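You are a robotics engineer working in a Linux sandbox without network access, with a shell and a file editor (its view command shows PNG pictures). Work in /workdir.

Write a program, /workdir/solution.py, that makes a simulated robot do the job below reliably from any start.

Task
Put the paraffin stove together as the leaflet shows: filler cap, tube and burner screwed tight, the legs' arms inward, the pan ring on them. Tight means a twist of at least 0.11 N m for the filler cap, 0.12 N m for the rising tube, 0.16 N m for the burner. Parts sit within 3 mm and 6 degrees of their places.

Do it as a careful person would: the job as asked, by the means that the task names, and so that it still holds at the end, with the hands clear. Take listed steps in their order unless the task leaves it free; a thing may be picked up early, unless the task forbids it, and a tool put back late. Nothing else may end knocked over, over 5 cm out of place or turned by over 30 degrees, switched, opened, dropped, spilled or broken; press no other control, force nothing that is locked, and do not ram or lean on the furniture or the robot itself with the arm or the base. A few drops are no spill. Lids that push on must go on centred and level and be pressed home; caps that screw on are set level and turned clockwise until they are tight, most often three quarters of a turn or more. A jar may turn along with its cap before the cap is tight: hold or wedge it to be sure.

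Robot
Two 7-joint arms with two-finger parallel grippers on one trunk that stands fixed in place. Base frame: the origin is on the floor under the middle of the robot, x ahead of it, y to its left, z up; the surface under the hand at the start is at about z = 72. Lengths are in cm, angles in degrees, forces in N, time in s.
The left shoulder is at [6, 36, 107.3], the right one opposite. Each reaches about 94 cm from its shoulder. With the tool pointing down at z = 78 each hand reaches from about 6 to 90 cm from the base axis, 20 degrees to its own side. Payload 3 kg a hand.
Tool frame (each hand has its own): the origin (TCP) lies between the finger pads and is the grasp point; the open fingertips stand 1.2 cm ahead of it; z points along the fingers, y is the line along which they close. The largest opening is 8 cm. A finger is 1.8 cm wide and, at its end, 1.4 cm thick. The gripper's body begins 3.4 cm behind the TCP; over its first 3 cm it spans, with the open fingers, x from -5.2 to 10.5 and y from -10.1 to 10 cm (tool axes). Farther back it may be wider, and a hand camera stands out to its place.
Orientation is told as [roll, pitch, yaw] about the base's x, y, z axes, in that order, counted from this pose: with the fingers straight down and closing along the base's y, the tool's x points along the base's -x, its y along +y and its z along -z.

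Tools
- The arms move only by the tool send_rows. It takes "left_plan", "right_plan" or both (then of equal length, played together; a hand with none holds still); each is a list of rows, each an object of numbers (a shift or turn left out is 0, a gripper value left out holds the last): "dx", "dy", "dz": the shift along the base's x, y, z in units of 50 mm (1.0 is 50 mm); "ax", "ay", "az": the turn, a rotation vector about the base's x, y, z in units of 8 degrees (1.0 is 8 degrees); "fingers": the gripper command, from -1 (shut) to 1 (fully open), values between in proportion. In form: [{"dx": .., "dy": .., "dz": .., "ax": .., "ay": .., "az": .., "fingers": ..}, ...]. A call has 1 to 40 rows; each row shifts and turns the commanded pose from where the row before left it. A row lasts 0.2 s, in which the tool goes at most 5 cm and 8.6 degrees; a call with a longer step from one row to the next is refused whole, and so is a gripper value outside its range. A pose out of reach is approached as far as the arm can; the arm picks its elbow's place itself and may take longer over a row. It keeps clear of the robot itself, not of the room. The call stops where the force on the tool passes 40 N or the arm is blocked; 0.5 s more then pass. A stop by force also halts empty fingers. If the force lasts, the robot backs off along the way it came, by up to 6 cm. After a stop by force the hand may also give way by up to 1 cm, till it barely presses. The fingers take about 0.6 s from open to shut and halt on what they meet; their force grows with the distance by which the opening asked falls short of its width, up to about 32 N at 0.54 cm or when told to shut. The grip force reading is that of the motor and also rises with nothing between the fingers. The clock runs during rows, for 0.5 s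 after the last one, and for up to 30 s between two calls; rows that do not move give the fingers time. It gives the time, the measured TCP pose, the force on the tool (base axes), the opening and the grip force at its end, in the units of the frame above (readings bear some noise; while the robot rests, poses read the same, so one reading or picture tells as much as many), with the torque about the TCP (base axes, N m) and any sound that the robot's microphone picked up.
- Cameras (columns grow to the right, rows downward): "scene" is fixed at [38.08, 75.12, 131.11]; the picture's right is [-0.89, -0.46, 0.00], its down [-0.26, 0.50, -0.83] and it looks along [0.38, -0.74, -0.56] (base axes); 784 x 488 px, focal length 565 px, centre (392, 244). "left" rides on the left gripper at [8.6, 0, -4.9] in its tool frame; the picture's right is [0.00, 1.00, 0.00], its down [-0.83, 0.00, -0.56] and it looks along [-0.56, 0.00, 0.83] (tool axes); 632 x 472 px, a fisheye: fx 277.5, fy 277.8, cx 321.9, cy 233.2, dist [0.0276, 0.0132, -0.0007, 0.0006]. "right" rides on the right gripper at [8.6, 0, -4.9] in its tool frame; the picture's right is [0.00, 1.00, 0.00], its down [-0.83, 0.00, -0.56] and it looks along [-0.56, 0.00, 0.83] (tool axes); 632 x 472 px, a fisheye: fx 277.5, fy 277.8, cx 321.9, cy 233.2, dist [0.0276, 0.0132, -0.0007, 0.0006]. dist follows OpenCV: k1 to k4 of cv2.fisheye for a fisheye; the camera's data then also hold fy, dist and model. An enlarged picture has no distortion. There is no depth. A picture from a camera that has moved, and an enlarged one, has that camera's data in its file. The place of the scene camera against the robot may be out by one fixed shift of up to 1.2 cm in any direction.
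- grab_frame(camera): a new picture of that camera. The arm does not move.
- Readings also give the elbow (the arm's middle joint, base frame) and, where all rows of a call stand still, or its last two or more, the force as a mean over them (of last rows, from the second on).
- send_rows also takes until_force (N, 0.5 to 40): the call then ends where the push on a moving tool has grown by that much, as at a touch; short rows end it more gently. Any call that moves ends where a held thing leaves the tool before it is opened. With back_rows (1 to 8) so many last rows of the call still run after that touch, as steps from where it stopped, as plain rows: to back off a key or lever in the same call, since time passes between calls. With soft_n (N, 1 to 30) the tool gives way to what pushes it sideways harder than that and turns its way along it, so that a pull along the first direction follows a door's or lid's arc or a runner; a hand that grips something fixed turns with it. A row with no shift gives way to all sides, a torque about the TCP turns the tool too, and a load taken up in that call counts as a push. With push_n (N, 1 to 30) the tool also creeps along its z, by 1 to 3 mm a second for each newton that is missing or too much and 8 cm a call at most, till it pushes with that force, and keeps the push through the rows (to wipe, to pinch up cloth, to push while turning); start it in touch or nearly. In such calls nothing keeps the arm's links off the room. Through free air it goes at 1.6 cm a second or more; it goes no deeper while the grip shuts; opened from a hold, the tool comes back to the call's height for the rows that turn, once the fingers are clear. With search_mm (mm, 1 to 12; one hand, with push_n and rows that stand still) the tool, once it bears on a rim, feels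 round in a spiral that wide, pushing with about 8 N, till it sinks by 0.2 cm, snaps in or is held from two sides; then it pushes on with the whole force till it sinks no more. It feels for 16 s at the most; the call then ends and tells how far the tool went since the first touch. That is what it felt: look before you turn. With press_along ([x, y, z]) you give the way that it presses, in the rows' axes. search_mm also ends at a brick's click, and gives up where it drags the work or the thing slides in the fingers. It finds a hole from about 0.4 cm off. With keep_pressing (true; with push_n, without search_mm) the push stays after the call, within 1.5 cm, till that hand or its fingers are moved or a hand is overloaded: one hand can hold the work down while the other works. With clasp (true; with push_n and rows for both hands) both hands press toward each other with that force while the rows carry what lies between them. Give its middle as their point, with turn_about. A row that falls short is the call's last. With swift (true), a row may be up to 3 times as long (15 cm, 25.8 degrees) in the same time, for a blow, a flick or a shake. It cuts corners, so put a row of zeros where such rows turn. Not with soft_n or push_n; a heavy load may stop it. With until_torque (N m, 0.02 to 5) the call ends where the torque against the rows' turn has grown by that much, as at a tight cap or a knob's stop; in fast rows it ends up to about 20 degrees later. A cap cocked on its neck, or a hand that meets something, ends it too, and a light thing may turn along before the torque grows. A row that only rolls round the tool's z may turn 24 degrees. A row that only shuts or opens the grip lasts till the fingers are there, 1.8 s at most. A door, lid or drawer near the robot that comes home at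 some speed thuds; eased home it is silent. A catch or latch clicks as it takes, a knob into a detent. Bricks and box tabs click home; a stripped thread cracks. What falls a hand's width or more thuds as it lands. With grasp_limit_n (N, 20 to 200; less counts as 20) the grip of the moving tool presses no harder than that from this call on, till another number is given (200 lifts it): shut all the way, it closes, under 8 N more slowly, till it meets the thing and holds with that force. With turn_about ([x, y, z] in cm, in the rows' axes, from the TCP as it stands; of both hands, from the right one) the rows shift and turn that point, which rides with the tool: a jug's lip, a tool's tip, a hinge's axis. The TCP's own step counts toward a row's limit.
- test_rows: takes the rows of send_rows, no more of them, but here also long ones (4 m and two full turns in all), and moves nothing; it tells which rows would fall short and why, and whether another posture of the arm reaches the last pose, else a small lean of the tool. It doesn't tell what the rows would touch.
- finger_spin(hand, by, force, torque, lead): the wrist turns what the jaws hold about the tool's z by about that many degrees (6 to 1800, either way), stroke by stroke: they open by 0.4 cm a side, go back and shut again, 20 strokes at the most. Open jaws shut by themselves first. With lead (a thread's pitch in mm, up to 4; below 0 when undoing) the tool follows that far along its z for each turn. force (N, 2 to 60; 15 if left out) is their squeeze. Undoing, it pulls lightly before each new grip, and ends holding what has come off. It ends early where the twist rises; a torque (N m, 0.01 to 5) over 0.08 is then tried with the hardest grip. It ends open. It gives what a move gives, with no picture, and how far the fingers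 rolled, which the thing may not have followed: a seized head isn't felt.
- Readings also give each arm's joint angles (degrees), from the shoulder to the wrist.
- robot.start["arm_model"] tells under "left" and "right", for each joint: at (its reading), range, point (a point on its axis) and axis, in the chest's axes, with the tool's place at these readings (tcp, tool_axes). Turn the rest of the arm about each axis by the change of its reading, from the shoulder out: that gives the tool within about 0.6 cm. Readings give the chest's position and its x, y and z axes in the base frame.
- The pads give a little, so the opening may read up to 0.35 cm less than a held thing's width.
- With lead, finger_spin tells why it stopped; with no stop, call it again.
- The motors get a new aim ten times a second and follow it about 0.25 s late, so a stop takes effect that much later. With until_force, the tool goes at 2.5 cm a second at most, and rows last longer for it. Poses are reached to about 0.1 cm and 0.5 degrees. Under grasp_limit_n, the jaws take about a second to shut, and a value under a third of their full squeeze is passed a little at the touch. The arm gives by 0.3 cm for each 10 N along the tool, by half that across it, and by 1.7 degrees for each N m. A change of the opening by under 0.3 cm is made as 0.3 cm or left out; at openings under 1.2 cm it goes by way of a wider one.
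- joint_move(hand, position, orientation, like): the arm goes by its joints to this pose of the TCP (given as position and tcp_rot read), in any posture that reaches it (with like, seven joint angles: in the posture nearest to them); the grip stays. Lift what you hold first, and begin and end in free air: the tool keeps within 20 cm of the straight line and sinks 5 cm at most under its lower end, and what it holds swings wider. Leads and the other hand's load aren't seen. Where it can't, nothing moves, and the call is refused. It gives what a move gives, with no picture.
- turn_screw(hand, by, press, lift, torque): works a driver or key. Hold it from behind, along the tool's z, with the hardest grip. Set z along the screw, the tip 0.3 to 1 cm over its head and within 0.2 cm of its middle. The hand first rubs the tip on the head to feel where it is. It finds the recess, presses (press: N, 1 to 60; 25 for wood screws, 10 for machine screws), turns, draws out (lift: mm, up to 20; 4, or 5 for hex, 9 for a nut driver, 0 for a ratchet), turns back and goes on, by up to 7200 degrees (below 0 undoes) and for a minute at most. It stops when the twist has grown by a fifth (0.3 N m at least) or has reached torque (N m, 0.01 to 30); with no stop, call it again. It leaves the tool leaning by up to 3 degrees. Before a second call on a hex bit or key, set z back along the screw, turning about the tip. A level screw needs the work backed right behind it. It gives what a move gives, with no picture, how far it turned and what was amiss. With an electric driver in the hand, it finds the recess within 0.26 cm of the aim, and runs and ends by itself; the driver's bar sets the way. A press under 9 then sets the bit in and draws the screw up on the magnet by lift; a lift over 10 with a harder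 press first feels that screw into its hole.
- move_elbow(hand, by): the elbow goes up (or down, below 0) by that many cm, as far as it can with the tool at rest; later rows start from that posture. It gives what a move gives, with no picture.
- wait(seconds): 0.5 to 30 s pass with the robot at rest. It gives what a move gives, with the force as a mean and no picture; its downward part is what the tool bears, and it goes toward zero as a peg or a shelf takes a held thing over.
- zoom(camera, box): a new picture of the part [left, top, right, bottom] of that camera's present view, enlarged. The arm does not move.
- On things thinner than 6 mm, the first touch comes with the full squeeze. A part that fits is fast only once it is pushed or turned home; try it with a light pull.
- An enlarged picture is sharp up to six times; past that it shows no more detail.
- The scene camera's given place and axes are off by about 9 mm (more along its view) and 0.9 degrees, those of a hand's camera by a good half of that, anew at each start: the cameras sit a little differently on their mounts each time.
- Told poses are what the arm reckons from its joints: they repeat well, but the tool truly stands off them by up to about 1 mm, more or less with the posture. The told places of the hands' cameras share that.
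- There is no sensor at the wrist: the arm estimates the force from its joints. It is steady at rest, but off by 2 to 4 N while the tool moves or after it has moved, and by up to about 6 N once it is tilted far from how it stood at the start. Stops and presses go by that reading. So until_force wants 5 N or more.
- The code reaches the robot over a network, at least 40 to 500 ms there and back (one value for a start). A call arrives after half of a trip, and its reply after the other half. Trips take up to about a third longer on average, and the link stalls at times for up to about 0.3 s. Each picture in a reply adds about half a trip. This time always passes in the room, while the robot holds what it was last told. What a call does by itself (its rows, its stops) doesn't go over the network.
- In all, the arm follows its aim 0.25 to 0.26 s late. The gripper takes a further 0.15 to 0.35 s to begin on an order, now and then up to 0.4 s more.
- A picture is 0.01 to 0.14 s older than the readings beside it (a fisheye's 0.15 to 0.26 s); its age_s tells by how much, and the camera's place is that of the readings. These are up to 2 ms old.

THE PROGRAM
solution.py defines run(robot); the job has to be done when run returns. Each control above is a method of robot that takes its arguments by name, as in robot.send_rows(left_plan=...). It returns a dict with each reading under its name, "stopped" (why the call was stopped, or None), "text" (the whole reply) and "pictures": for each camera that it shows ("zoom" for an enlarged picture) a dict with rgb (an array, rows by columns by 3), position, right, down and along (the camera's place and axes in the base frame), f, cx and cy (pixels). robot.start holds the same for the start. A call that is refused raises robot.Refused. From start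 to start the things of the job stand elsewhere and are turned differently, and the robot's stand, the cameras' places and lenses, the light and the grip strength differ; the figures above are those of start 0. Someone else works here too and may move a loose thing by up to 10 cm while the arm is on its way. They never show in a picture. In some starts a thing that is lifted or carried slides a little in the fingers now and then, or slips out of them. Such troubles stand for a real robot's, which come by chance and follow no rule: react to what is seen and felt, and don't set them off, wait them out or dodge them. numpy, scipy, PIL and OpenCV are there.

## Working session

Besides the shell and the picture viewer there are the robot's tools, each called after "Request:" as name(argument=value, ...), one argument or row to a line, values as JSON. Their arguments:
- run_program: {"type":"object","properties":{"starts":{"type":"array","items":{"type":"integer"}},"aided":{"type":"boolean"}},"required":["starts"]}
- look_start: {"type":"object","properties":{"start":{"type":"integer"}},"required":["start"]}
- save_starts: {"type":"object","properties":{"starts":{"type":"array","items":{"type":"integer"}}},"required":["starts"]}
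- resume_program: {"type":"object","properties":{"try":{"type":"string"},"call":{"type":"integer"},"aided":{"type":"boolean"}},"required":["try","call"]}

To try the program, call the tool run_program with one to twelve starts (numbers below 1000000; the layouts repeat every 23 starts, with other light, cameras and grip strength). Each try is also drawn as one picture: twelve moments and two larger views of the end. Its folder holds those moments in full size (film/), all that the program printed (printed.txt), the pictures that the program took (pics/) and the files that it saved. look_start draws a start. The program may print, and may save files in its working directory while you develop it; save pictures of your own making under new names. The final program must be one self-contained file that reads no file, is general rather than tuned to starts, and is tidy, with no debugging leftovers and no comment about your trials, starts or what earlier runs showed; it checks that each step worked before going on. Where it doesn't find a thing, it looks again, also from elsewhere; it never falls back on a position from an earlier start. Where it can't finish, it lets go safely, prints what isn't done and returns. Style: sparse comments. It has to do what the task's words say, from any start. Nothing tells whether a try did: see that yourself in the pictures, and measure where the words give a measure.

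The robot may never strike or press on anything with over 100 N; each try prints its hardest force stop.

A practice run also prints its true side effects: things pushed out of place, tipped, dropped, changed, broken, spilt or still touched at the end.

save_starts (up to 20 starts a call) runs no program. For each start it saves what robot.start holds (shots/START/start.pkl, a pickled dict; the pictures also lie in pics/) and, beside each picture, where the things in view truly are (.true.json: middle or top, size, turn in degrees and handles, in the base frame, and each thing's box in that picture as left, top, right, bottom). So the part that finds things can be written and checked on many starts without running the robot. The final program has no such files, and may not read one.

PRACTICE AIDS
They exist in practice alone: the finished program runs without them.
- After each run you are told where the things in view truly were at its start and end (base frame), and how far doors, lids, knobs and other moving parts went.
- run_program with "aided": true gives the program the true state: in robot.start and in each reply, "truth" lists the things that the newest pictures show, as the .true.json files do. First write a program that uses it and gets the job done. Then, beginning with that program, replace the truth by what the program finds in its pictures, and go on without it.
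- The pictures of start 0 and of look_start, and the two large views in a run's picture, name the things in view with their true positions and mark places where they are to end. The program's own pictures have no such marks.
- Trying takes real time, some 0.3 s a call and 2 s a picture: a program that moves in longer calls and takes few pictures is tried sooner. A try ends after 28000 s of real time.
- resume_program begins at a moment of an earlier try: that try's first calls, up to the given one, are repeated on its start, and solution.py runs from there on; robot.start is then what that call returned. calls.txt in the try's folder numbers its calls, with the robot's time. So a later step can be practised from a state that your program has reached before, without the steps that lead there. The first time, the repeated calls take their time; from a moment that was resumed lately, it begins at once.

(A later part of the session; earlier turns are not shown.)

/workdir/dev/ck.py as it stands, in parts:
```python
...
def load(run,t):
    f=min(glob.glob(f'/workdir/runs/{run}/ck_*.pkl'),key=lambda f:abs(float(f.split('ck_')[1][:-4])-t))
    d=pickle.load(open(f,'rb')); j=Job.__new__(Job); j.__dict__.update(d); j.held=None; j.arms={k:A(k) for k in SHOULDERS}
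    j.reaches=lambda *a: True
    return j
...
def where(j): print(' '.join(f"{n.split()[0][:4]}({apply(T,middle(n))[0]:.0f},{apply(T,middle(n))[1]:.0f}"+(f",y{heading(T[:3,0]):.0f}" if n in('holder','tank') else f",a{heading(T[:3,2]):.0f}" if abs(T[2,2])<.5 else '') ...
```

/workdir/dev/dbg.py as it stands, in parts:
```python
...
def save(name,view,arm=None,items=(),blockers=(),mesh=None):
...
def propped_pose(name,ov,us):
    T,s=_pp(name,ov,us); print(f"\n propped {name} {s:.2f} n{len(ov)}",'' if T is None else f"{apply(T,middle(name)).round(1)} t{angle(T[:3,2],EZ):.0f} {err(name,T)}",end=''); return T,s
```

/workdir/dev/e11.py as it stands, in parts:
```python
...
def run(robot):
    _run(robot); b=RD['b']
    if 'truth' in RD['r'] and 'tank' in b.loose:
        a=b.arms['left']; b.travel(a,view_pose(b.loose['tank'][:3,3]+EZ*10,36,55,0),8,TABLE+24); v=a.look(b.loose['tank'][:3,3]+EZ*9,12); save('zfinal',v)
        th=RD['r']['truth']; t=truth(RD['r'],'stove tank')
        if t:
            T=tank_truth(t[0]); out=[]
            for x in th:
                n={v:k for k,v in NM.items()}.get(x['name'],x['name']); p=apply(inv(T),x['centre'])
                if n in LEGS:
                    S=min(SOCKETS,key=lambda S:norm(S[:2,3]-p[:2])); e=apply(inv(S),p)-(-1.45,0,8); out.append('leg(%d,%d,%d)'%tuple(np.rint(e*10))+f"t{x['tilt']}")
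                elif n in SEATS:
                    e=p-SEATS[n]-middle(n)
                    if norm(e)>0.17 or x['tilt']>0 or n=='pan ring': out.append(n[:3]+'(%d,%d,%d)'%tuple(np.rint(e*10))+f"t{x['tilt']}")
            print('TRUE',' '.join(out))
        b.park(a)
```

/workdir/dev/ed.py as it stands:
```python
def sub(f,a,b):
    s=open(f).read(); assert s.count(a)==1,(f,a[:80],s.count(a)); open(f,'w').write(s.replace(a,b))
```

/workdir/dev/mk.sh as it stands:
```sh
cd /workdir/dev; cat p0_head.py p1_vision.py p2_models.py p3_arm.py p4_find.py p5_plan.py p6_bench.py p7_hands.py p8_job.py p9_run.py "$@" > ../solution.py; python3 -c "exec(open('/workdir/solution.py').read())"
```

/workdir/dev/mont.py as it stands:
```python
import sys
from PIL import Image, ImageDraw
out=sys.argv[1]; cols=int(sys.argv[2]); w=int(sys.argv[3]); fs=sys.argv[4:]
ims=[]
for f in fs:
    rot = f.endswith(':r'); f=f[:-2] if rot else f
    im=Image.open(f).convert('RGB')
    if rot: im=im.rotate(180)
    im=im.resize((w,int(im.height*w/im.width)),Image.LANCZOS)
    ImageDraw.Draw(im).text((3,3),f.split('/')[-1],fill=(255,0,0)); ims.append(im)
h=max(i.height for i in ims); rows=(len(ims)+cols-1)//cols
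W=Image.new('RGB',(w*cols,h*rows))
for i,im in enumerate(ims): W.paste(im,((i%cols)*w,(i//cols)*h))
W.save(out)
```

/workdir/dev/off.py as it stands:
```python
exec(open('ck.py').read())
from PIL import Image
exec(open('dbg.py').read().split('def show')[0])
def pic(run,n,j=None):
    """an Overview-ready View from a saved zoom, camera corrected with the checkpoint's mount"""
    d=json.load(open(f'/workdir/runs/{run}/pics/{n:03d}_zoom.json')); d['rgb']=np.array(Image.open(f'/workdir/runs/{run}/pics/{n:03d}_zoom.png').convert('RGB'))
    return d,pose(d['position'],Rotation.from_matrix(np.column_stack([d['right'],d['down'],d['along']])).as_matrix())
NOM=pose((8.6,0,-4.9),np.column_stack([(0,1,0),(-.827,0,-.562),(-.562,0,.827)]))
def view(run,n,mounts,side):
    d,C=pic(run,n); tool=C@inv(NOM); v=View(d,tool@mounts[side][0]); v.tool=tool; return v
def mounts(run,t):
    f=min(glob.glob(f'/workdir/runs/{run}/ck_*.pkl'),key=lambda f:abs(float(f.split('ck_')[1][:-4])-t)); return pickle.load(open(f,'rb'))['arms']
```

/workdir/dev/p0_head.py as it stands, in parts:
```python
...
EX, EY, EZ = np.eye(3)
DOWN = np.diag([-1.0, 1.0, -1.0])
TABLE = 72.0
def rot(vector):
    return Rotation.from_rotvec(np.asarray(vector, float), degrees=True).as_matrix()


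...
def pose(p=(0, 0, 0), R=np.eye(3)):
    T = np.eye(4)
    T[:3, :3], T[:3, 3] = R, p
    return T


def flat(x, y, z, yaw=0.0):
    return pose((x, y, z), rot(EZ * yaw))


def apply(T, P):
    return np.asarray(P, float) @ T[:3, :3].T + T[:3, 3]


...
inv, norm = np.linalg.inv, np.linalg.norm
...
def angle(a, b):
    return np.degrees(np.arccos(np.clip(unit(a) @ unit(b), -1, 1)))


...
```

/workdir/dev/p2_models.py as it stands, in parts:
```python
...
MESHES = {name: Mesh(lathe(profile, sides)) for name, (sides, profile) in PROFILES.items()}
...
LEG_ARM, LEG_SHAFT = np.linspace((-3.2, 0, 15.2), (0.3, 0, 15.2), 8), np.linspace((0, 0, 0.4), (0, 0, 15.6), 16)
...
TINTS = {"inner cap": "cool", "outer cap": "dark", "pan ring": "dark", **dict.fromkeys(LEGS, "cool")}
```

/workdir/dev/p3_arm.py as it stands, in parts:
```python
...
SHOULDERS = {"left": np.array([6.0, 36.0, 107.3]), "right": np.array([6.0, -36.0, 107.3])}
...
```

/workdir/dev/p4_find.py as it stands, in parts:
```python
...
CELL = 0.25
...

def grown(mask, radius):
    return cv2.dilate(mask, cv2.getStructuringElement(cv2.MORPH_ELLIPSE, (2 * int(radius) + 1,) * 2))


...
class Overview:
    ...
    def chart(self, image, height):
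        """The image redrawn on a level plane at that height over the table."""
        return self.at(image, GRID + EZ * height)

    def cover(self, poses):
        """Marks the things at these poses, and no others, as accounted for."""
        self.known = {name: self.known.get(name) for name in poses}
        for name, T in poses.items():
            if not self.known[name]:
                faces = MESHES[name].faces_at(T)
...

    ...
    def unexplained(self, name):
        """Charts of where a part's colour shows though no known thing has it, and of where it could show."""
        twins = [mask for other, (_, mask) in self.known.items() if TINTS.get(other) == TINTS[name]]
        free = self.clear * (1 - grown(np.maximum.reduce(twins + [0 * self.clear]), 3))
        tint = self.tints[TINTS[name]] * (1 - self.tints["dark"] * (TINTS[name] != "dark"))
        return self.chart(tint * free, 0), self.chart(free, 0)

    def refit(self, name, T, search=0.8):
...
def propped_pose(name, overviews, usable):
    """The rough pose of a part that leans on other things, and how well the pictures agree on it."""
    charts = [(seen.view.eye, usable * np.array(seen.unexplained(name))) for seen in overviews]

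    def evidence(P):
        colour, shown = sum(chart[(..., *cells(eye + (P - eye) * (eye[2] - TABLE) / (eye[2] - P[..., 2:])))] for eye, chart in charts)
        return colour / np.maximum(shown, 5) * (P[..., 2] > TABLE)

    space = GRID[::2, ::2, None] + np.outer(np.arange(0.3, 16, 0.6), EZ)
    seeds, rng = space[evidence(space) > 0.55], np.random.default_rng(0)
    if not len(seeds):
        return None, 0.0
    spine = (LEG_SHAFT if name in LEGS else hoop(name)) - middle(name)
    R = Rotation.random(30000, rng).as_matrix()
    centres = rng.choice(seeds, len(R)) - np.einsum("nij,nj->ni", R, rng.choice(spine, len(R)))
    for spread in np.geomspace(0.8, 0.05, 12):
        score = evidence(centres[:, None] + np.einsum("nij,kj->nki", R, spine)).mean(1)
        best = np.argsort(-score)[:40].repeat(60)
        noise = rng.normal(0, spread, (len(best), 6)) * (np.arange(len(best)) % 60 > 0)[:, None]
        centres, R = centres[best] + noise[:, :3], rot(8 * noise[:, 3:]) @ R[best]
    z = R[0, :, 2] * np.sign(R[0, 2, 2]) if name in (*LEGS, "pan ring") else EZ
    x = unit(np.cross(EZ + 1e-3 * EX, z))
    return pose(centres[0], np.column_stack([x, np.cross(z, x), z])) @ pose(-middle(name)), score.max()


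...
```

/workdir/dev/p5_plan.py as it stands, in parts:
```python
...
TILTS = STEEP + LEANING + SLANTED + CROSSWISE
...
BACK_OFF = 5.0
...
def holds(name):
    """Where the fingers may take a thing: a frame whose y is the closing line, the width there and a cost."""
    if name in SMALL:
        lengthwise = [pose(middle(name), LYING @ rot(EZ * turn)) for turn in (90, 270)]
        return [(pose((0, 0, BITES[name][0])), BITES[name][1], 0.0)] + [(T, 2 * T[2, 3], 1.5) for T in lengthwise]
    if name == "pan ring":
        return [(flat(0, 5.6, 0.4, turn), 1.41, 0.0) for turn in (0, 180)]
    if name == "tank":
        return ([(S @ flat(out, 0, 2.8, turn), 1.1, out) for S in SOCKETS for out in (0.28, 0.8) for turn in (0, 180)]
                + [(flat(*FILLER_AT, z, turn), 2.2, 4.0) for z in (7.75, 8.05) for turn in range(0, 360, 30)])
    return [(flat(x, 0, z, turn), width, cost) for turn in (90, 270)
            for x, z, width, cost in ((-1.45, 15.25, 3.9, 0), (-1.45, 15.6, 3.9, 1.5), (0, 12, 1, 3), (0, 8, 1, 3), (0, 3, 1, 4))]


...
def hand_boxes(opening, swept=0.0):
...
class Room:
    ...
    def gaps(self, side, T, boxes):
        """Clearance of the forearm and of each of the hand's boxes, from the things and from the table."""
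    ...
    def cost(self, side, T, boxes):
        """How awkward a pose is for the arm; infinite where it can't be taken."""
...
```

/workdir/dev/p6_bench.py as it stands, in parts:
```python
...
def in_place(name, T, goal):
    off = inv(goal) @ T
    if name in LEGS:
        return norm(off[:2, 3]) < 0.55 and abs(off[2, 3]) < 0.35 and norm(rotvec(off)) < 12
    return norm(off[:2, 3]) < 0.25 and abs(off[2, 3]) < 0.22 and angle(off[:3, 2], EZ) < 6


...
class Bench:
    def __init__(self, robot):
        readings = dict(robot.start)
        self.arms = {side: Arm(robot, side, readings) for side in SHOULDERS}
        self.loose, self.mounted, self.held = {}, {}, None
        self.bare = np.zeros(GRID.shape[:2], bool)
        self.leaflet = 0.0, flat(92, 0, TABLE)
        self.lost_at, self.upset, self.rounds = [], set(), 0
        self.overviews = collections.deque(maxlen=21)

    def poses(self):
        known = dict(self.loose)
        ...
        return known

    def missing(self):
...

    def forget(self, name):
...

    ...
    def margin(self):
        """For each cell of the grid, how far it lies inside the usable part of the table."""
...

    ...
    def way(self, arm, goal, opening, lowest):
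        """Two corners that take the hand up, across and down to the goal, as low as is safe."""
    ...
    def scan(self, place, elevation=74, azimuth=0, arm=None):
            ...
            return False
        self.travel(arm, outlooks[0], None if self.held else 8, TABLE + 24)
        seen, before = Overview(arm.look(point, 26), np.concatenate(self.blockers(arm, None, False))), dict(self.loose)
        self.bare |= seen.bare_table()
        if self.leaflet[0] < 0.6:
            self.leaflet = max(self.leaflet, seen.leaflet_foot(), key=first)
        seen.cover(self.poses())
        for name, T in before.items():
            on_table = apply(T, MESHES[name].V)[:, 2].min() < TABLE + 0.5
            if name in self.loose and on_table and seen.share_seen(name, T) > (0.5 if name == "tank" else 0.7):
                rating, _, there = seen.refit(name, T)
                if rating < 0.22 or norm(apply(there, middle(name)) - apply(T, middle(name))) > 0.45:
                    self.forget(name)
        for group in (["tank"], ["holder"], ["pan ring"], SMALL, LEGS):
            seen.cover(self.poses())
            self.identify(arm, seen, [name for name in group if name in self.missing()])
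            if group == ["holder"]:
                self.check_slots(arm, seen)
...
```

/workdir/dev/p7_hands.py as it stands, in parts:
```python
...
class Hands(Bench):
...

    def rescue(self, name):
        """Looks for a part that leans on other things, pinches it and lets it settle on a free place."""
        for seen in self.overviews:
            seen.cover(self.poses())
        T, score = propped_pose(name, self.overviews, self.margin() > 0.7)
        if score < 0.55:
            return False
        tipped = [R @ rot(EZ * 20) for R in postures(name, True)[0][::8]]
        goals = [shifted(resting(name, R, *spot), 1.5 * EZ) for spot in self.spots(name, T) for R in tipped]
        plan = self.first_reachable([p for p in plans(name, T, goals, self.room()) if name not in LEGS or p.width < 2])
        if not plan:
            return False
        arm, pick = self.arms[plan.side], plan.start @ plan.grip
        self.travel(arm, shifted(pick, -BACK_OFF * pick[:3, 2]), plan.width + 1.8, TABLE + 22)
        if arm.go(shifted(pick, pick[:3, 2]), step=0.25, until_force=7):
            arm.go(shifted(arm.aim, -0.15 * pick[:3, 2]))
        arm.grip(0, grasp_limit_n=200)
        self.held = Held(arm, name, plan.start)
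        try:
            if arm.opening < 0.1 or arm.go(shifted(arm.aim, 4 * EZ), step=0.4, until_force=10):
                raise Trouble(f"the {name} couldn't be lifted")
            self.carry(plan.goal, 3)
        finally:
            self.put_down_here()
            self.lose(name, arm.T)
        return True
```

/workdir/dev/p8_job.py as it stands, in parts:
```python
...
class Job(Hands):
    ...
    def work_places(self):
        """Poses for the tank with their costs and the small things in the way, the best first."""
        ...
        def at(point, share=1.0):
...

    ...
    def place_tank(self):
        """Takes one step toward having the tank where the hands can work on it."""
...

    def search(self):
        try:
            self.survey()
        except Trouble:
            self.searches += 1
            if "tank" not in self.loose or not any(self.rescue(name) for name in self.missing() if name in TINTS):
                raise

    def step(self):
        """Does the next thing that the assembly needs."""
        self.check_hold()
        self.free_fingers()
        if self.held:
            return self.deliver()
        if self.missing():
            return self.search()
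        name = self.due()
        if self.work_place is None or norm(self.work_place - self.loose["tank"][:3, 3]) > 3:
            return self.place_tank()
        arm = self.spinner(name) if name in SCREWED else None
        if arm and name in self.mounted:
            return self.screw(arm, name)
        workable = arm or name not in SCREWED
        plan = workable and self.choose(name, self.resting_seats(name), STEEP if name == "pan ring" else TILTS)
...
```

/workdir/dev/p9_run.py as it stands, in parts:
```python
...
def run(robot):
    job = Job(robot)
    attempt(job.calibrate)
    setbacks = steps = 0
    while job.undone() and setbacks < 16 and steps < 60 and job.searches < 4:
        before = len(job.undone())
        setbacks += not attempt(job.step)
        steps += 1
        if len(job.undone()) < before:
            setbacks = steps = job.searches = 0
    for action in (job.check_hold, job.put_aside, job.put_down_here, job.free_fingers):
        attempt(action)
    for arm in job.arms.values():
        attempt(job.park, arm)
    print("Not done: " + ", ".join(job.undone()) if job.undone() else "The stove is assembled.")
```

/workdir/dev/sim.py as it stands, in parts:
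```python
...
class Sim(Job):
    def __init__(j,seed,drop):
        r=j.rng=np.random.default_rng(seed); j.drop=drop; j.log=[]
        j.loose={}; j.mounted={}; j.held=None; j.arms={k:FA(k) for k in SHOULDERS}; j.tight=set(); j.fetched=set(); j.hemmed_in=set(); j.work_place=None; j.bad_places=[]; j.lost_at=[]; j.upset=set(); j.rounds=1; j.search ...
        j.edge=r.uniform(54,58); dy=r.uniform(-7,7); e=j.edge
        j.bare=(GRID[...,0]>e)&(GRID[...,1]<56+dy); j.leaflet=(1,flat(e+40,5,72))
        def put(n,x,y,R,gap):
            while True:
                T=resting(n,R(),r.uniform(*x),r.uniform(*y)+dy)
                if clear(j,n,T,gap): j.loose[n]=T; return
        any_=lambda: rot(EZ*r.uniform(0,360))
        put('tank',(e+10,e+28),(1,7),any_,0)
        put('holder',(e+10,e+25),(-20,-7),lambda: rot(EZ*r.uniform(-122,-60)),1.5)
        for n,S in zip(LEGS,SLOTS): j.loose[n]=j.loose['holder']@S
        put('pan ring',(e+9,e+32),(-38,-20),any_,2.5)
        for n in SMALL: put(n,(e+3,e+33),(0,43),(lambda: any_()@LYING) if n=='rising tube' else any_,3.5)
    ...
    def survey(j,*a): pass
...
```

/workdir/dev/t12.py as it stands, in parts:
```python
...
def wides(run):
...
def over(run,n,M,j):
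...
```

Request:
run_program(
  starts=[69,70,71,73],
  aided=true,
)

```text
start 69: the program ran to its end; ended at 880 s after 349 calls; force stops 0; side effects: ps leg on the floor; picture: runs/049_start69/film.png
truly, at the start (base frame, cm): stove tank middle [78.4, 7.0, 76.0], turned -3.0 degrees; stove leg middle [64.7, -5.0, 80.8], turned -119.0 degrees; stove leg middle [69.6, -7.6, 80.8], turned -119.0 degrees; stove leg middle [74.4, -10.2, 80.8], turned -119.0 degrees; pan ring middle [88.5, -17.6, 72.4], turned 167.0 degrees; spirit cup middle [89.1, 18.4, 72.6], turned 178.0 degrees; inner burner cap middle [64.7, 32.2, 72.6], turned -153.0 degrees; outer burner cap middle [79.5, 41.2, 72.9], turned 3.0 degrees; filler cap middle [82.2, 34.8, 72.7], turned 178.0 degrees; rising tube middle [68.6, 41.3, 73.1], turned -38.0 degrees; burner middle [69.8, 25.1, 74.0], turned -50.0 degrees; leg holder middle [69.1, -9.0, 73.8], turned -119.0 degrees
truly, at the end (base frame, cm): stove tank middle [68.8, 6.9, 76.0], turned -3.0 degrees; stove leg middle [27.7, -13.8, 0.2], turned 126.0 degrees; stove leg middle [69.6, -7.6, 80.8], turned -118.0 degrees; stove leg middle [74.4, -10.2, 80.8], turned -118.0 degrees; pan ring middle [88.5, -17.6, 72.4], turned 167.0 degrees; spirit cup middle [89.1, 18.4, 72.6], turned 178.0 degrees; inner burner cap middle [64.7, 32.2, 72.6], turned -153.0 degrees; outer burner cap middle [79.5, 41.2, 72.9], turned 3.0 degrees; filler cap middle [82.2, 34.8, 72.7], turned 178.0 degrees; rising tube middle [68.6, 41.3, 73.1], turned -38.0 degrees; burner middle [69.8, 25.1, 74.0], turned -50.0 degrees
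 found(69,41,t91)e(1,2,0)
[84] tank l c1 0/0>68,6,72 L80
[118] third  l c0 2/0>62,3,74 L91 w384/30 S67 SOUND ['heard: thud, thud'] LETGO@62,1,87 !third  TROUBLE[128] third leg slipped out of fingers; -pan ri -outer  -spirit -pan ri -outer  -spirit -burner
 propped third leg 0.77 n15 [58.5 46.8 72.4] t89 e(-97,544,-84)y-62 !third  TROUBLE[316] third leg couldn't be lifted; -outer  -spirit -outer  -spirit -burner
 propped third leg 0.73 n21 [58.5 38.  72.3] t89 e(-125,456,-85)y118 !third  TROUBLE[545] third leg couldn't be lifted; -pan ri -outer  -spirit -pan ri -outer  -spirit -burner
 propped third leg 0.76 n21 [58.5 37.4 72.3] t88 e(-125,450,-85)y118 !third  TROUBLE[774] third leg couldn't be lifted;
 propped third leg 0.76 n11 [58.5  4.6 72.5] t90 e(-96,122,-83)y-62 RESCUE third leg False TROUBLE[863] left hand fell short;Not done: first leg, second leg, third leg, pan ring
TRUE leg(394,-6,-818)t90 leg(31,-107,-12)t2 leg(85,-102,-12)t2 pan(216,-226,-172)t0 spi(203,134,-104)t0 inn(-48,259,-140)t0 out(95,357,-139)t0 fil(126,337,-72)t0 ris(-14,352,-83)t90 bur(7,191,-107)t0

start 70: the program ran to its end; ended at 401 s after 242 calls; force stops 0; side effects: none; picture: runs/049_start70/film.png
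truly, at the start (base frame, cm): stove tank middle [82.9, 7.3, 76.0], turned 163.0 degrees; stove leg middle [64.7, -7.6, 80.8], turned -82.0 degrees; stove leg middle [70.1, -6.8, 80.8], turned -82.0 degrees; stove leg middle [75.6, -6.0, 80.8], turned -82.0 degrees; pan ring middle [72.7, -24.6, 72.4], turned -73.0 degrees; spirit cup middle [86.0, 31.3, 72.6], turned -168.0 degrees; inner burner cap middle [75.9, 20.9, 72.6], turned 30.0 degrees; outer burner cap middle [67.2, 22.1, 72.9], turned -89.0 degrees; filler cap middle [57.8, 9.6, 72.7], turned -105.0 degrees; rising tube middle [65.5, 45.1, 73.1], turned -166.0 degrees; burner middle [60.0, 3.2, 74.0], turned 25.0 degrees; leg holder middle [70.6, -8.2, 73.8], turned -82.0 degrees
truly, at the end (base frame, cm): stove tank middle [69.4, 9.3, 76.0], turned 164.0 degrees; stove leg middle [68.8, 4.7, 82.0], turned -106.0 degrees; stove leg middle [75.8, 11.1, 82.0], turned 14.0 degrees; stove leg middle [66.4, 14.0, 82.0], turned 134.0 degrees; pan ring middle [70.3, 9.9, 89.6], turned -43.0 degrees; spirit cup middle [86.0, 31.3, 72.6], turned -168.0 degrees; inner burner cap middle [75.9, 20.9, 72.6], turned 30.0 degrees; outer burner cap middle [67.2, 22.1, 72.9], turned -89.0 degrees; filler cap middle [57.8, 9.6, 72.7], turned -105.0 degrees; rising tube middle [65.5, 45.1, 73.1], turned -166.0 degrees; burner middle [60.0, 3.2, 74.0], turned 25.0 degrees; sheave middle [61.5, -56.5, 72.8], turned -90.0 degrees

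[63] tank l c1 0/0>70,10,72 L81
[94] third  l c0 2/0>68,3,74 L83 w385/24 S74 S80 H89 C87
[137] second l c1 2/0>77,12,74 L73 w385/24 S78 S78 H90 C91
[191] first  r c2 2/0>65,15,74 L89 w385/24 S83 SOUND ['heard: thud'] LETGO@76,-7,96 !first  TROUBLE[201] first leg slipped out of fingers; found(76,-7,t2)e(0,0,0)y0
[227] first  r c2 2/0>65,15,74 L88 w385/24 S84 S77 H81 gap0.12 C84
[290] pan ri r c0 0/0>70,10,89 L84 H89 SOUND ['heard: thud'] LETGO@72,-25,91 !pan ri TROUBLE[300] pan ring slipped out of fingers; found(73,-25,t0)e(0,0,0)
[326] pan ri r c0 0/0>70,10,89 L85 H89 S77w H85 C83 0.35,-0.00,0 LOOSE
[371] pan ri l c0 0/0>70,10,89 L81 H89 S78w H88 C86The stove is assembled.
TRUE leg(-2,1,0)t1 leg(1,-2,0)t2 leg(0,-1,0)t0 pan(-1,0,0)t0 spi(-93,-249,-104)t0 inn(-24,-121,-140)t0 out(63,-108,-139)t0 fil(119,81,-72)t0 ris(143,-325,-83)t90 bur(80,93,-107)t0

start 71: the program ran to its end; ended at 583 s after 266 calls; force stops 0; side effects: none; picture: runs/049_start71/film.png
truly, at the start (base frame, cm): stove tank middle [79.4, 4.9, 76.0], turned 19.0 degrees; stove leg middle [72.1, -12.7, 80.8], turned -80.0 degrees; stove leg middle [77.5, -11.8, 80.8], turned -80.0 degrees; stove leg middle [82.9, -10.9, 80.8], turned -80.0 degrees; pan ring middle [85.1, -27.1, 72.4], turned -160.0 degrees; spirit cup middle [78.0, 21.5, 72.6], turned 101.0 degrees; inner burner cap middle [86.7, 28.3, 72.6], turned 112.0 degrees; outer burner cap middle [71.5, 23.7, 72.9], turned 178.0 degrees; filler cap middle [62.6, 15.5, 72.7], turned -170.0 degrees; rising tube middle [64.8, 27.8, 73.1], turned -117.0 degrees; burner middle [71.7, 32.2, 74.0], turned 17.0 degrees; leg holder middle [78.0, -13.2, 73.8], turned -80.0 degrees
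truly, at the end (base frame, cm): stove tank middle [68.4, -2.0, 76.0], turned 19.0 degrees; stove leg middle [73.3, -6.3, 76.2], turned -62.0 degrees; stove leg middle [77.5, -11.8, 80.8], turned -80.0 degrees; stove leg middle [82.9, -10.9, 80.8], turned -80.0 degrees; pan ring middle [85.1, -27.1, 72.4], turned -160.0 degrees; spirit cup middle [78.0, 21.5, 72.6], turned 101.0 degrees; inner burner cap middle [86.7, 28.3, 72.6], turned 112.0 degrees; outer burner cap middle [71.5, 23.7, 72.9], turned 178.0 degrees; filler cap middle [62.6, 15.5, 72.7], turned -170.0 degrees; rising tube middle [64.8, 27.8, 73.1], turned -117.0 degrees; burner middle [71.7, 32.2, 74.0], turned 17.0 degrees

[57] tank l c1 0/0>68,-3,72 L85
[93] third  r c0 2/0>75,-4,74 L78 w386/32 S72 LETGO@74,-7,87 !third  TROUBLE[101] third leg slipped out of fingers;
 propped third leg 0.53 n15 [72.8 -7.1 78. ] t52 e(-2,6,18)y-38 RESCUE third leg False TROUBLE[234] third leg;
 propped third leg 0.63 n12 [73.5 -7.3 77.4] t52 e(5,5,12)y-39 RESCUE third leg False TROUBLE[345] third leg;
 propped third leg 0.63 n12 [73.4 -7.2 77.4] t51 e(4,5,12)y-38 RESCUE third leg False TROUBLE[457] third leg;
 propped third leg 0.61 n12 [73.3 -7.2 77.6] t53 e(3,5,14)y-38 RESCUE third leg False TROUBLE[565] third leg;Not done: first leg, second leg, third leg, pan ring
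TRUE leg(2,-22,-58)t53 leg(53,-68,-12)t2 leg(105,-49,-12)t2 pan(83,-283,-172)t0 spi(174,199,-104)t0 inn(278,235,-140)t0 out(119,241,-139)t0 fil(9,236,-72)t0 ris(69,302,-83)t90 bur(149,321,-107)t0

start 73: the program ran to its end; ended at 770 s after 421 calls; force stops 0; side effects: none; picture: runs/049_start73/film.png
truly, at the start (base frame, cm): stove tank middle [80.7, 6.8, 76.0], turned -88.0 degrees; stove leg middle [75.3, -6.1, 80.8], turned -83.0 degrees; stove leg middle [80.8, -5.4, 80.8], turned -83.0 degrees; stove leg middle [86.2, -4.8, 80.8], turned -83.0 degrees; pan ring middle [79.4, -20.3, 72.4], turned 94.0 degrees; spirit cup middle [87.0, 45.2, 72.6], turned 107.0 degrees; inner burner cap middle [79.9, 18.5, 72.6], turned 93.0 degrees; outer burner cap middle [74.6, 43.5, 72.9], turned 57.0 degrees; filler cap middle [68.6, 26.3, 72.7], turned -149.0 degrees; rising tube middle [74.0, 19.9, 73.1], turned -129.0 degrees; burner middle [78.8, 32.0, 74.0], turned 104.0 degrees; leg holder middle [81.2, -6.8, 73.8], turned -83.0 degrees
truly, at the end (base frame, cm): stove tank middle [68.6, 4.0, 76.0], turned -108.0 degrees; stove leg middle [67.0, 10.2, 82.0], turned 102.0 degrees; stove leg middle [64.0, 1.1, 82.0], turned -138.0 degrees; stove leg middle [73.2, 3.0, 82.0], turned -18.0 degrees; pan ring middle [68.1, 4.8, 89.6], turned 123.0 degrees; spirit cup middle [87.0, 45.2, 72.6], turned 107.0 degrees; inner burner cap middle [79.9, 18.5, 72.6], turned 93.0 degrees; outer burner cap middle [74.6, 43.5, 72.9], turned 57.0 degrees; filler cap middle [68.6, 26.3, 72.7], turned -149.0 degrees; rising tube middle [77.2, 26.0, 73.1], turned -24.0 degrees; burner middle [78.8, 32.0, 74.0], turned 104.0 degrees; sheave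 middle [66.5, -56.5, 72.8], turned -90.0 degrees

[60] tank l c1 0/0>68,5,72 L78 -rising
[96] third  r c1 2/0>63,0,74 L80 w384/26 S79 SOUND ['heard: thud'] LETGO@72,-6,88 !third  TROUBLE[104] third leg slipped out of fingers; -holder
 propped third leg 0.93 n15 [ 72.7 -13.9  72.6] t86 e(16,0,-13)y-89 !third  RESCUE third leg True found(68,-33,t90)e(-1,0,0)y0
[303] second r c1 12/10>75,3,74 L84 w384/26 S84 SOUND ['heard: thud'] LETGO@77,-1,86 !second TROUBLE[311] second leg slipped out of fingers; -third  found(76,5,t90)e(0,2,0)y0
[363] first  r c2 28/26>75,3,74 L87 w384/26 S77 S83 H85e(0,0,0)y-2 C90 -third 
[416] third  r c0 0/0>64,-28,72 False found(68,-33,t90)e(0,0,0)y0
[458] second l c6 38/52>63,0,74 L97 w381/26 S79 H93 C90 0.27,0.07,2 TROUBLE[514] right hand fell short;
[554] third  r c1 0/0>73,-29,72 L92 w381/26 H79
[612] third  r c4 38/52>76,-8,73 L94 w381/26 S87 H90 C93 0.17,-0.01,2 LOOSE
[653] third  r c0 2/0>67,12,74 L78 w387/26 S75 S79 H88 gap0.14 C86
[703] pan ri r c0 0/0>68,5,89 L88 H89 SOUND ['heard: thud'] LETGO@77,-15,92 !pan ri TROUBLE[714] pan ring slipped out of fingers; found(77,-15,t0)e(0,0,-5)
[737] pan ri r c0 0/0>68,5,89 L56 H89 S80w H86 C84The stove is assembled.
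TRUE leg(-2,-1,0)t2 leg(-1,1,0)t2 leg(-1,-2,0)t2 pan(0,1,0)t0 spi(-442,56,-104)t0 inn(-166,71,-140)t0 out(-388,-56,-139)t0 fil(-206,-17,-72)t0 ris(-229,22,-83)t90 bur(-291,19,-107)t0
```

```bash
cd /workdir/dev; cat > t15.py <<'E'
exec(open('t12.py').read().split('if __name__')[0])
run='049_start71'; j=load(run,234); M=mounts(run,234); where(j); W=wides(run); print(W)
W=W[5:20]
ov=[over(run,n,M,j) for n in W]; name='third leg'
T,s=propped_pose(name,ov,j.margin()>.7); print(name,s,apply(T,LEG_SHAFT[[0,-1]]),angle(T[:3,2],EZ))
for k in (0,1,2): save(f'/tmp/p{k}',ov[k].view,None,[(name,T)]); Image.open(f'/tmp/p{k}.png').crop((200,200,430,430)).resize((460,460)).save(f'/tmp/p{k}.png')
room=j.room()
for side in SHOULDERS:
  for hold,w,_ in holds(name):
    if w>2: continue
    out=[]
    for tilt in sorted(TILTS):
        g=hold@pose(R=rot(EY*tilt)@DOWN); G=T@g
        if G[2,2]<-.55:
            B=hand_boxes(w+1.4,BACK_OFF); th,tb=room.gaps(side,G,B); k=room.cost(side,G,B)
            out.append(f"{tilt}:"+("ok" if k<99 else f"th{th.argmin()}" if th[:5].min()<.5 or th.min()<.08 else f"tb{tb.argmin()}" if tb[:5].min()<.5 or tb.min()<.08 else 'roll'))
    print(side,hold[2,3],' '.join(out))
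E
python3 t15.py; python3 mont.py /tmp/m.png 3 430 /tmp/p0.png /tmp/p1.png /tmp/p2.png
```

```text
tank(68,-3,y19) fill(63,16) burn(72,32) oute(71,24) spir(78,22) inne(87,28) risi(65,28,a-117) hold(78,-13,y99) firs(83,-12) seco(78,-13) pan(85,-27)
[12, 22, 32, 38, 58, 64, 86, 90, 94, 102, 104, 108, 113, 118, 123, 125, 130, 135, 141, 143, 149, 155, 157, 161, 165, 170, 175, 178, 182, 189, 194, 197, 202, 208, 210, 213, 218, 221, 226, 228, 233, 239, 244, 247, 252, 258, 260, 263, 267, 271, 275, 277, 282, 288, 293, 295, 302]
third leg 0.46210667 [[79.457 -8.508 72.746]
 [67.657 -6.215 82.048]] 52.26831095198992
left 12.0 0:th2 10:th2 18:th10 26:th10 31:th10 36:th10 42:th10 48:th10 52:th10 62:th10 69:th3 74:th3 90:th1 106:th1
left 8.0 0:th1 10:th1 18:th1 26:th1 31:th1 36:th1 42:th7 48:th3 52:th3 62:th1 69:th1 74:th1 90:th1 106:th1
left 3.0 0:th1 10:th1 18:th1 26:th1 31:th1 36:th1 42:th1 48:th1 52:th1 62:th1 69:th1 74:th1 90:th1 106:th1
left 12.0 -106:th1 -90:th1 -74:th2 -69:th2 -62:th2 -52:th2 -48:th2 -42:th2 -36:th2 -31:th2 -26:th2 -18:th9 -10:th9 0:th3
left 8.0 -106:th1 -90:th1 -74:th1 -69:th1 -62:th1 -52:th2 -48:th2 -42:th2 -36:th1 -31:th1 -26:th1 -18:th1 -10:th1 0:th1
left 3.0 -106:th1 -90:th1 -74:th1 -69:th1 -62:th1 -52:th1 -48:th1 -42:th1 -36:th1 -31:th1 -26:th1 -18:th1 -10:th1 0:th1
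right 12.0 0:th2 10:th2 18:th10 26:th10 31:th10 36:th10 42:th10 48:th10 52:th10 62:th10 69:th3 74:th3 90:th1 106:th1
right 8.0 0:th1 10:th1 18:th1 26:th1 31:th1 36:th1 42:th7 48:th3 52:th3 62:th1 69:th1 74:th1 90:th1 106:th1
right 3.0 0:th1 10:th1 18:th1 26:th1 31:th1 36:th1 42:th1 48:th1 52:th1 62:th1 69:th1 74:th1 90:th1 106:th1
right 12.0 -106:th1 -90:th1 -74:th2 -69:th2 -62:th2 -52:th2 -48:th2 -42:th2 -36:th2 -31:th2 -26:th2 -18:th9 -10:th9 0:th3
right 8.0 -106:th1 -90:th1 -74:th1 -69:th1 -62:th1 -52:th2 -48:th2 -42:th2 -36:th1 -31:th1 -26:th1 -18:th1 -10:th1 0:th1
right 3.0 -106:th1 -90:th1 -74:th1 -69:th1 -62:th1 -52:th1 -48:th1 -42:th1 -36:th1 -31:th1 -26:th1 -18:th1 -10:th1 0:th1
```

View /tmp/m.png

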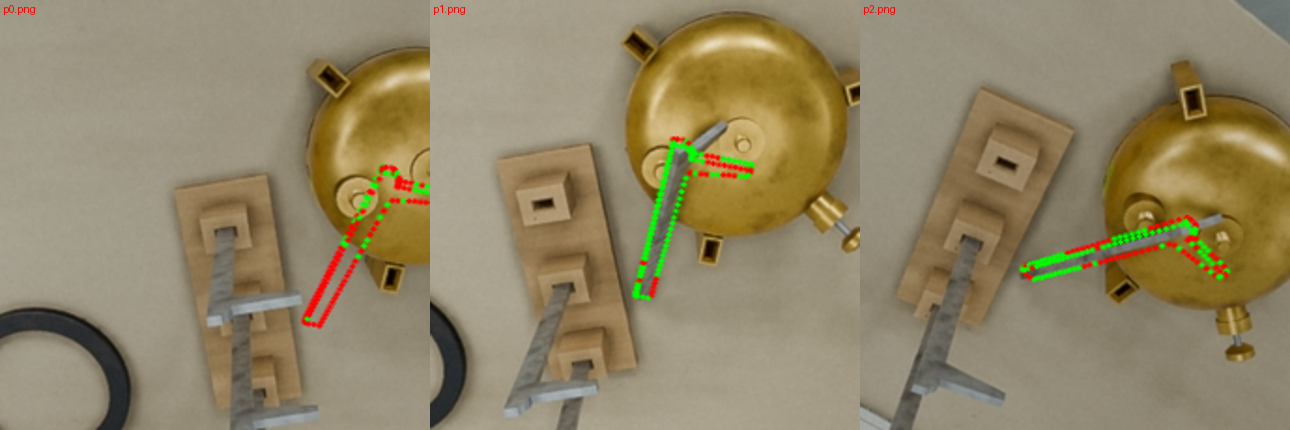

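```bash
cd /workdir/dev; python3 - <<'E'
exec(open('ed.py').read())
sub('p4_find.py','''        tint = self.tints[TINTS[name]] * (1 - self.tints["dark"] * (TINTS[name] != "dark"))
        return self.chart(tint * free, 0), self.chart(free, 0)
''','''        tint = self.chart(self.tints[TINTS[name]] * (1 - self.tints["dark"] * (TINTS[name] != "dark")), 0)
        free = self.chart(free, 0)
        return cv2.morphologyEx(tint, cv2.MORPH_TOPHAT, disc(2.6 / CELL)) * free, free
''')
sub('p4_find.py','''def grown(mask, radius):
    return cv2.dilate(mask, cv2.getStructuringElement(cv2.MORPH_ELLIPSE, (2 * int(radius) + 1,) * 2))
''','''def disc(radius):
    return cv2.getStructuringElement(cv2.MORPH_ELLIPSE, (2 * int(radius) + 1,) * 2)


def grown(mask, radius):
    return cv2.dilate(mask, disc(radius))
''')
sub('p4_find.py','evidence(space) > 0.55','evidence(space) > 0.5')
sub('p5_plan.py','''    return [(flat(x, 0, z, turn), width, cost) for turn in (90, 270)
            for x, z, width, cost in ((-1.45, 15.25, 3.9, 0), (-1.45, 15.6, 3.9, 1.5), (0, 12, 1, 3), (0, 8, 1, 3), (0, 3, 1, 4))]
''','''    across_arm = [(-1.45, 15.25, 3.9, 0), (-1.45, 15.6, 3.9, 1.5)]
    across_shaft = [(0, z, 1, 3 + abs(z - 9) / 6) for z in (3, 5.5, 8, 10.5, 12.9)]
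    return [(flat(x, 0, z, turn), width, cost) for turn in (90, 270) for x, z, width, cost in across_arm + across_shaft]
''')
sub('p6_bench.py','return norm(off[:2, 3]) < 0.25 and','return norm(off[:2, 3]) < 0.22 and')
sub('p6_bench.py','''            on_table = apply(T, MESHES[name].V)[:, 2].min() < TABLE + 0.5
''','''            on_table = apply(T, MESHES[name].V)[:, 2].min() < TABLE + 0.5 and name != self.propped
''')
sub('p6_bench.py','self.loose, self.mounted, self.held = {}, {}, None','self.loose, self.mounted, self.held, self.propped = {}, {}, None, None')
sub('p7_hands.py','''    def rescue(self, name):
        """Looks for a part that leans on other things, pinches it and lets it settle on a free place."""
        for seen in self.overviews:
            seen.cover(self.poses())
        T, score = propped_pose(name, self.overviews, self.margin() > 0.7)
        if score < 0.55:
            return False
''','''    def lay_flat(self, name, T):
        """Pinches a part that leans at about the pose T and lets it settle on a free place; False if it can't be got at."""
''')
sub('p8_job.py','''    def search(self):
        try:
            self.survey()
        except Trouble:
            self.searches += 1
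            if "tank" not in self.loose or not any(self.rescue(name) for name in self.missing() if name in TINTS):
                raise
''','''    def search(self):
        try:
            self.survey()
        except Trouble:
            self.searches += 1
            if "tank" not in self.loose or not any(self.rescue(name) for name in self.missing() if name in TINTS):
                raise

    def rescue(self, name):
        """Looks whether a missing part leans on something. If so, lays it flat or slides the tank out of its way."""
        for seen in self.overviews:
            seen.cover(self.poses())
        T, score = propped_pose(name, self.overviews, self.margin() > 0.7)
        if score > 0.45 and not self.lay_flat(name, T):
            self.loose[name], self.propped = T, name
            self.bad_places.append(self.loose["tank"])
            try:
                self.place_tank()
            finally:
                self.forget(name)
                self.propped = None
        return score > 0.45
''')
sub('p9_run.py','job.searches < 4','job.searches < 5')
sub('sim.py',"j.searches=0","j.searches=0; j.propped=None")
E
sed -i 's/W=W\[5:20\]/W=W[6:21]/' t15.py; cat >> t15.py <<'E'
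j.propped=None; j.loose[name]=T; j.bad_places.append(j.loose['tank'])
print([(round(c,1),g[:2,3],w) for c,g,w in j.work_places()[:4]])
run='049_start69'; j=load(run,316); M=mounts(run,316); W=wides(run); ov=[over(run,n,M,j) for n in W[7:22]]
print(propped_pose(name,ov,j.margin()>.7)[1])
run='046_start52'; j=load(run,1049.6); M=mounts(run,903); j.loose.pop('third leg')
ov=[over(run,n,M,j) for n in (667,677,687,729,731,741,751,757,764,772,782,825,829,840)]
print(propped_pose(name,ov,j.margin()>.7)[1])
E
python3 t15.py | grep -v "^\(left\|right\) \(3\|5\|8\)"
```

```text
tank(68,-3,y19) fill(63,16) burn(72,32) oute(71,24) spir(78,22) inne(87,28) risi(65,28,a-117) hold(78,-13,y99) firs(83,-12) seco(78,-13) pan(85,-27)
[12, 22, 32, 38, 58, 64, 86, 90, 94, 102, 104, 108, 113, 118, 123, 125, 130, 135, 141, 143, 149, 155, 157, 161, 165, 170, 175, 178, 182, 189, 194, 197, 202, 208, 210, 213, 218, 221, 226, 228, 233, 239, 244, 247, 252, 258, 260, 263, 267, 271, 275, 277, 282, 288, 293, 295, 302]
third leg 0.5378519 [[78.902 -8.345 73.207]
 [67.098 -6.227 82.545]] 52.094976262380364
left 10.5 0:th1 10:th2 18:th9 26:th9 31:th9 36:th9 42:th9 48:th9 52:th9 62:th3 69:th3 74:th1 90:th1 106:th1
left 12.9 0:th2 10:ok 18:ok 26:ok 31:ok 36:ok 42:ok 48:ok 52:ok 62:ok 69:th10 74:th3 90:th1 106:th1
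left 10.5 -106:th1 -90:th1 -74:th1 -69:th2 -62:th2 -52:th2 -48:th2 -42:th2 -36:th2 -31:th2 -26:th2 -18:th10 -10:th10 0:th1
left 12.9 -106:th1 -90:th1 -74:th2 -69:th2 -62:th2 -52:th2 -48:th2 -42:th2 -36:th2 -31:th9 -26:ok -18:ok -10:ok 0:ok
right 10.5 0:th1 10:th2 18:th9 26:th9 31:th9 36:th9 42:th9 48:th9 52:th9 62:th3 69:th3 74:th1 90:th1 106:th1
right 12.9 0:th2 10:ok 18:ok 26:ok 31:ok 36:ok 42:ok 48:ok 52:ok 62:ok 69:th10 74:th3 90:th1 106:th1
right 10.5 -106:th1 -90:th1 -74:th1 -69:th2 -62:th2 -52:th2 -48:th2 -42:th2 -36:th2 -31:th2 -26:th2 -18:th10 -10:th10 0:th1
right 12.9 -106:th1 -90:th1 -74:th2 -69:th2 -62:th2 -52:th2 -48:th2 -42:th2 -36:th2 -31:th9 -26:ok -18:ok -10:ok 0:ok
[(np.float64(9.0), array([68., 11.]), ['filler cap']), (np.float64(9.6), array([72., 10.]), []), (np.float64(11.0), array([71., 12.]), ['spirit cup']), (np.float64(11.8), array([68., 14.]), ['filler cap', 'spirit cup'])]
0.0
0.90123504
```

```bash
cd /workdir/dev; sed -i "s/^DROP=.*/DROP=dict(parts=SMALL,p=.75,only=True)/" e14.py; sed -i "s/    hook('gauge',.*$/    hook('gauge',lambda r,arm,name: P(f\" {r*100:.0f}\" if r is not None and r<.12 else ' g?' if r is None else '.'))/" dbg.py; python3 - <<'E'
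exec(open('/workdir/dev/ed.py').read())
sub('/workdir/dev/e11.py',"if norm(e)>0.17 or x['tilt']>0 or n=='pan ring':","if (norm(e)>0.17 or x['tilt']>0 or n=='pan ring') and (norm(e)<3 or n in b.mounted):")
sub('/workdir/dev/e11.py',"out.append('leg(%d,%d,%d)'%tuple(np.rint(e*10))+f\"t{x['tilt']}\")","norm(e)<3 and out.append('leg(%d,%d,%d)'%tuple(np.rint(e*10))+f\"t{x['tilt']}\")")
E
sh mk.sh dbg.py e11.py e14.py
```

```text
(no output)
```

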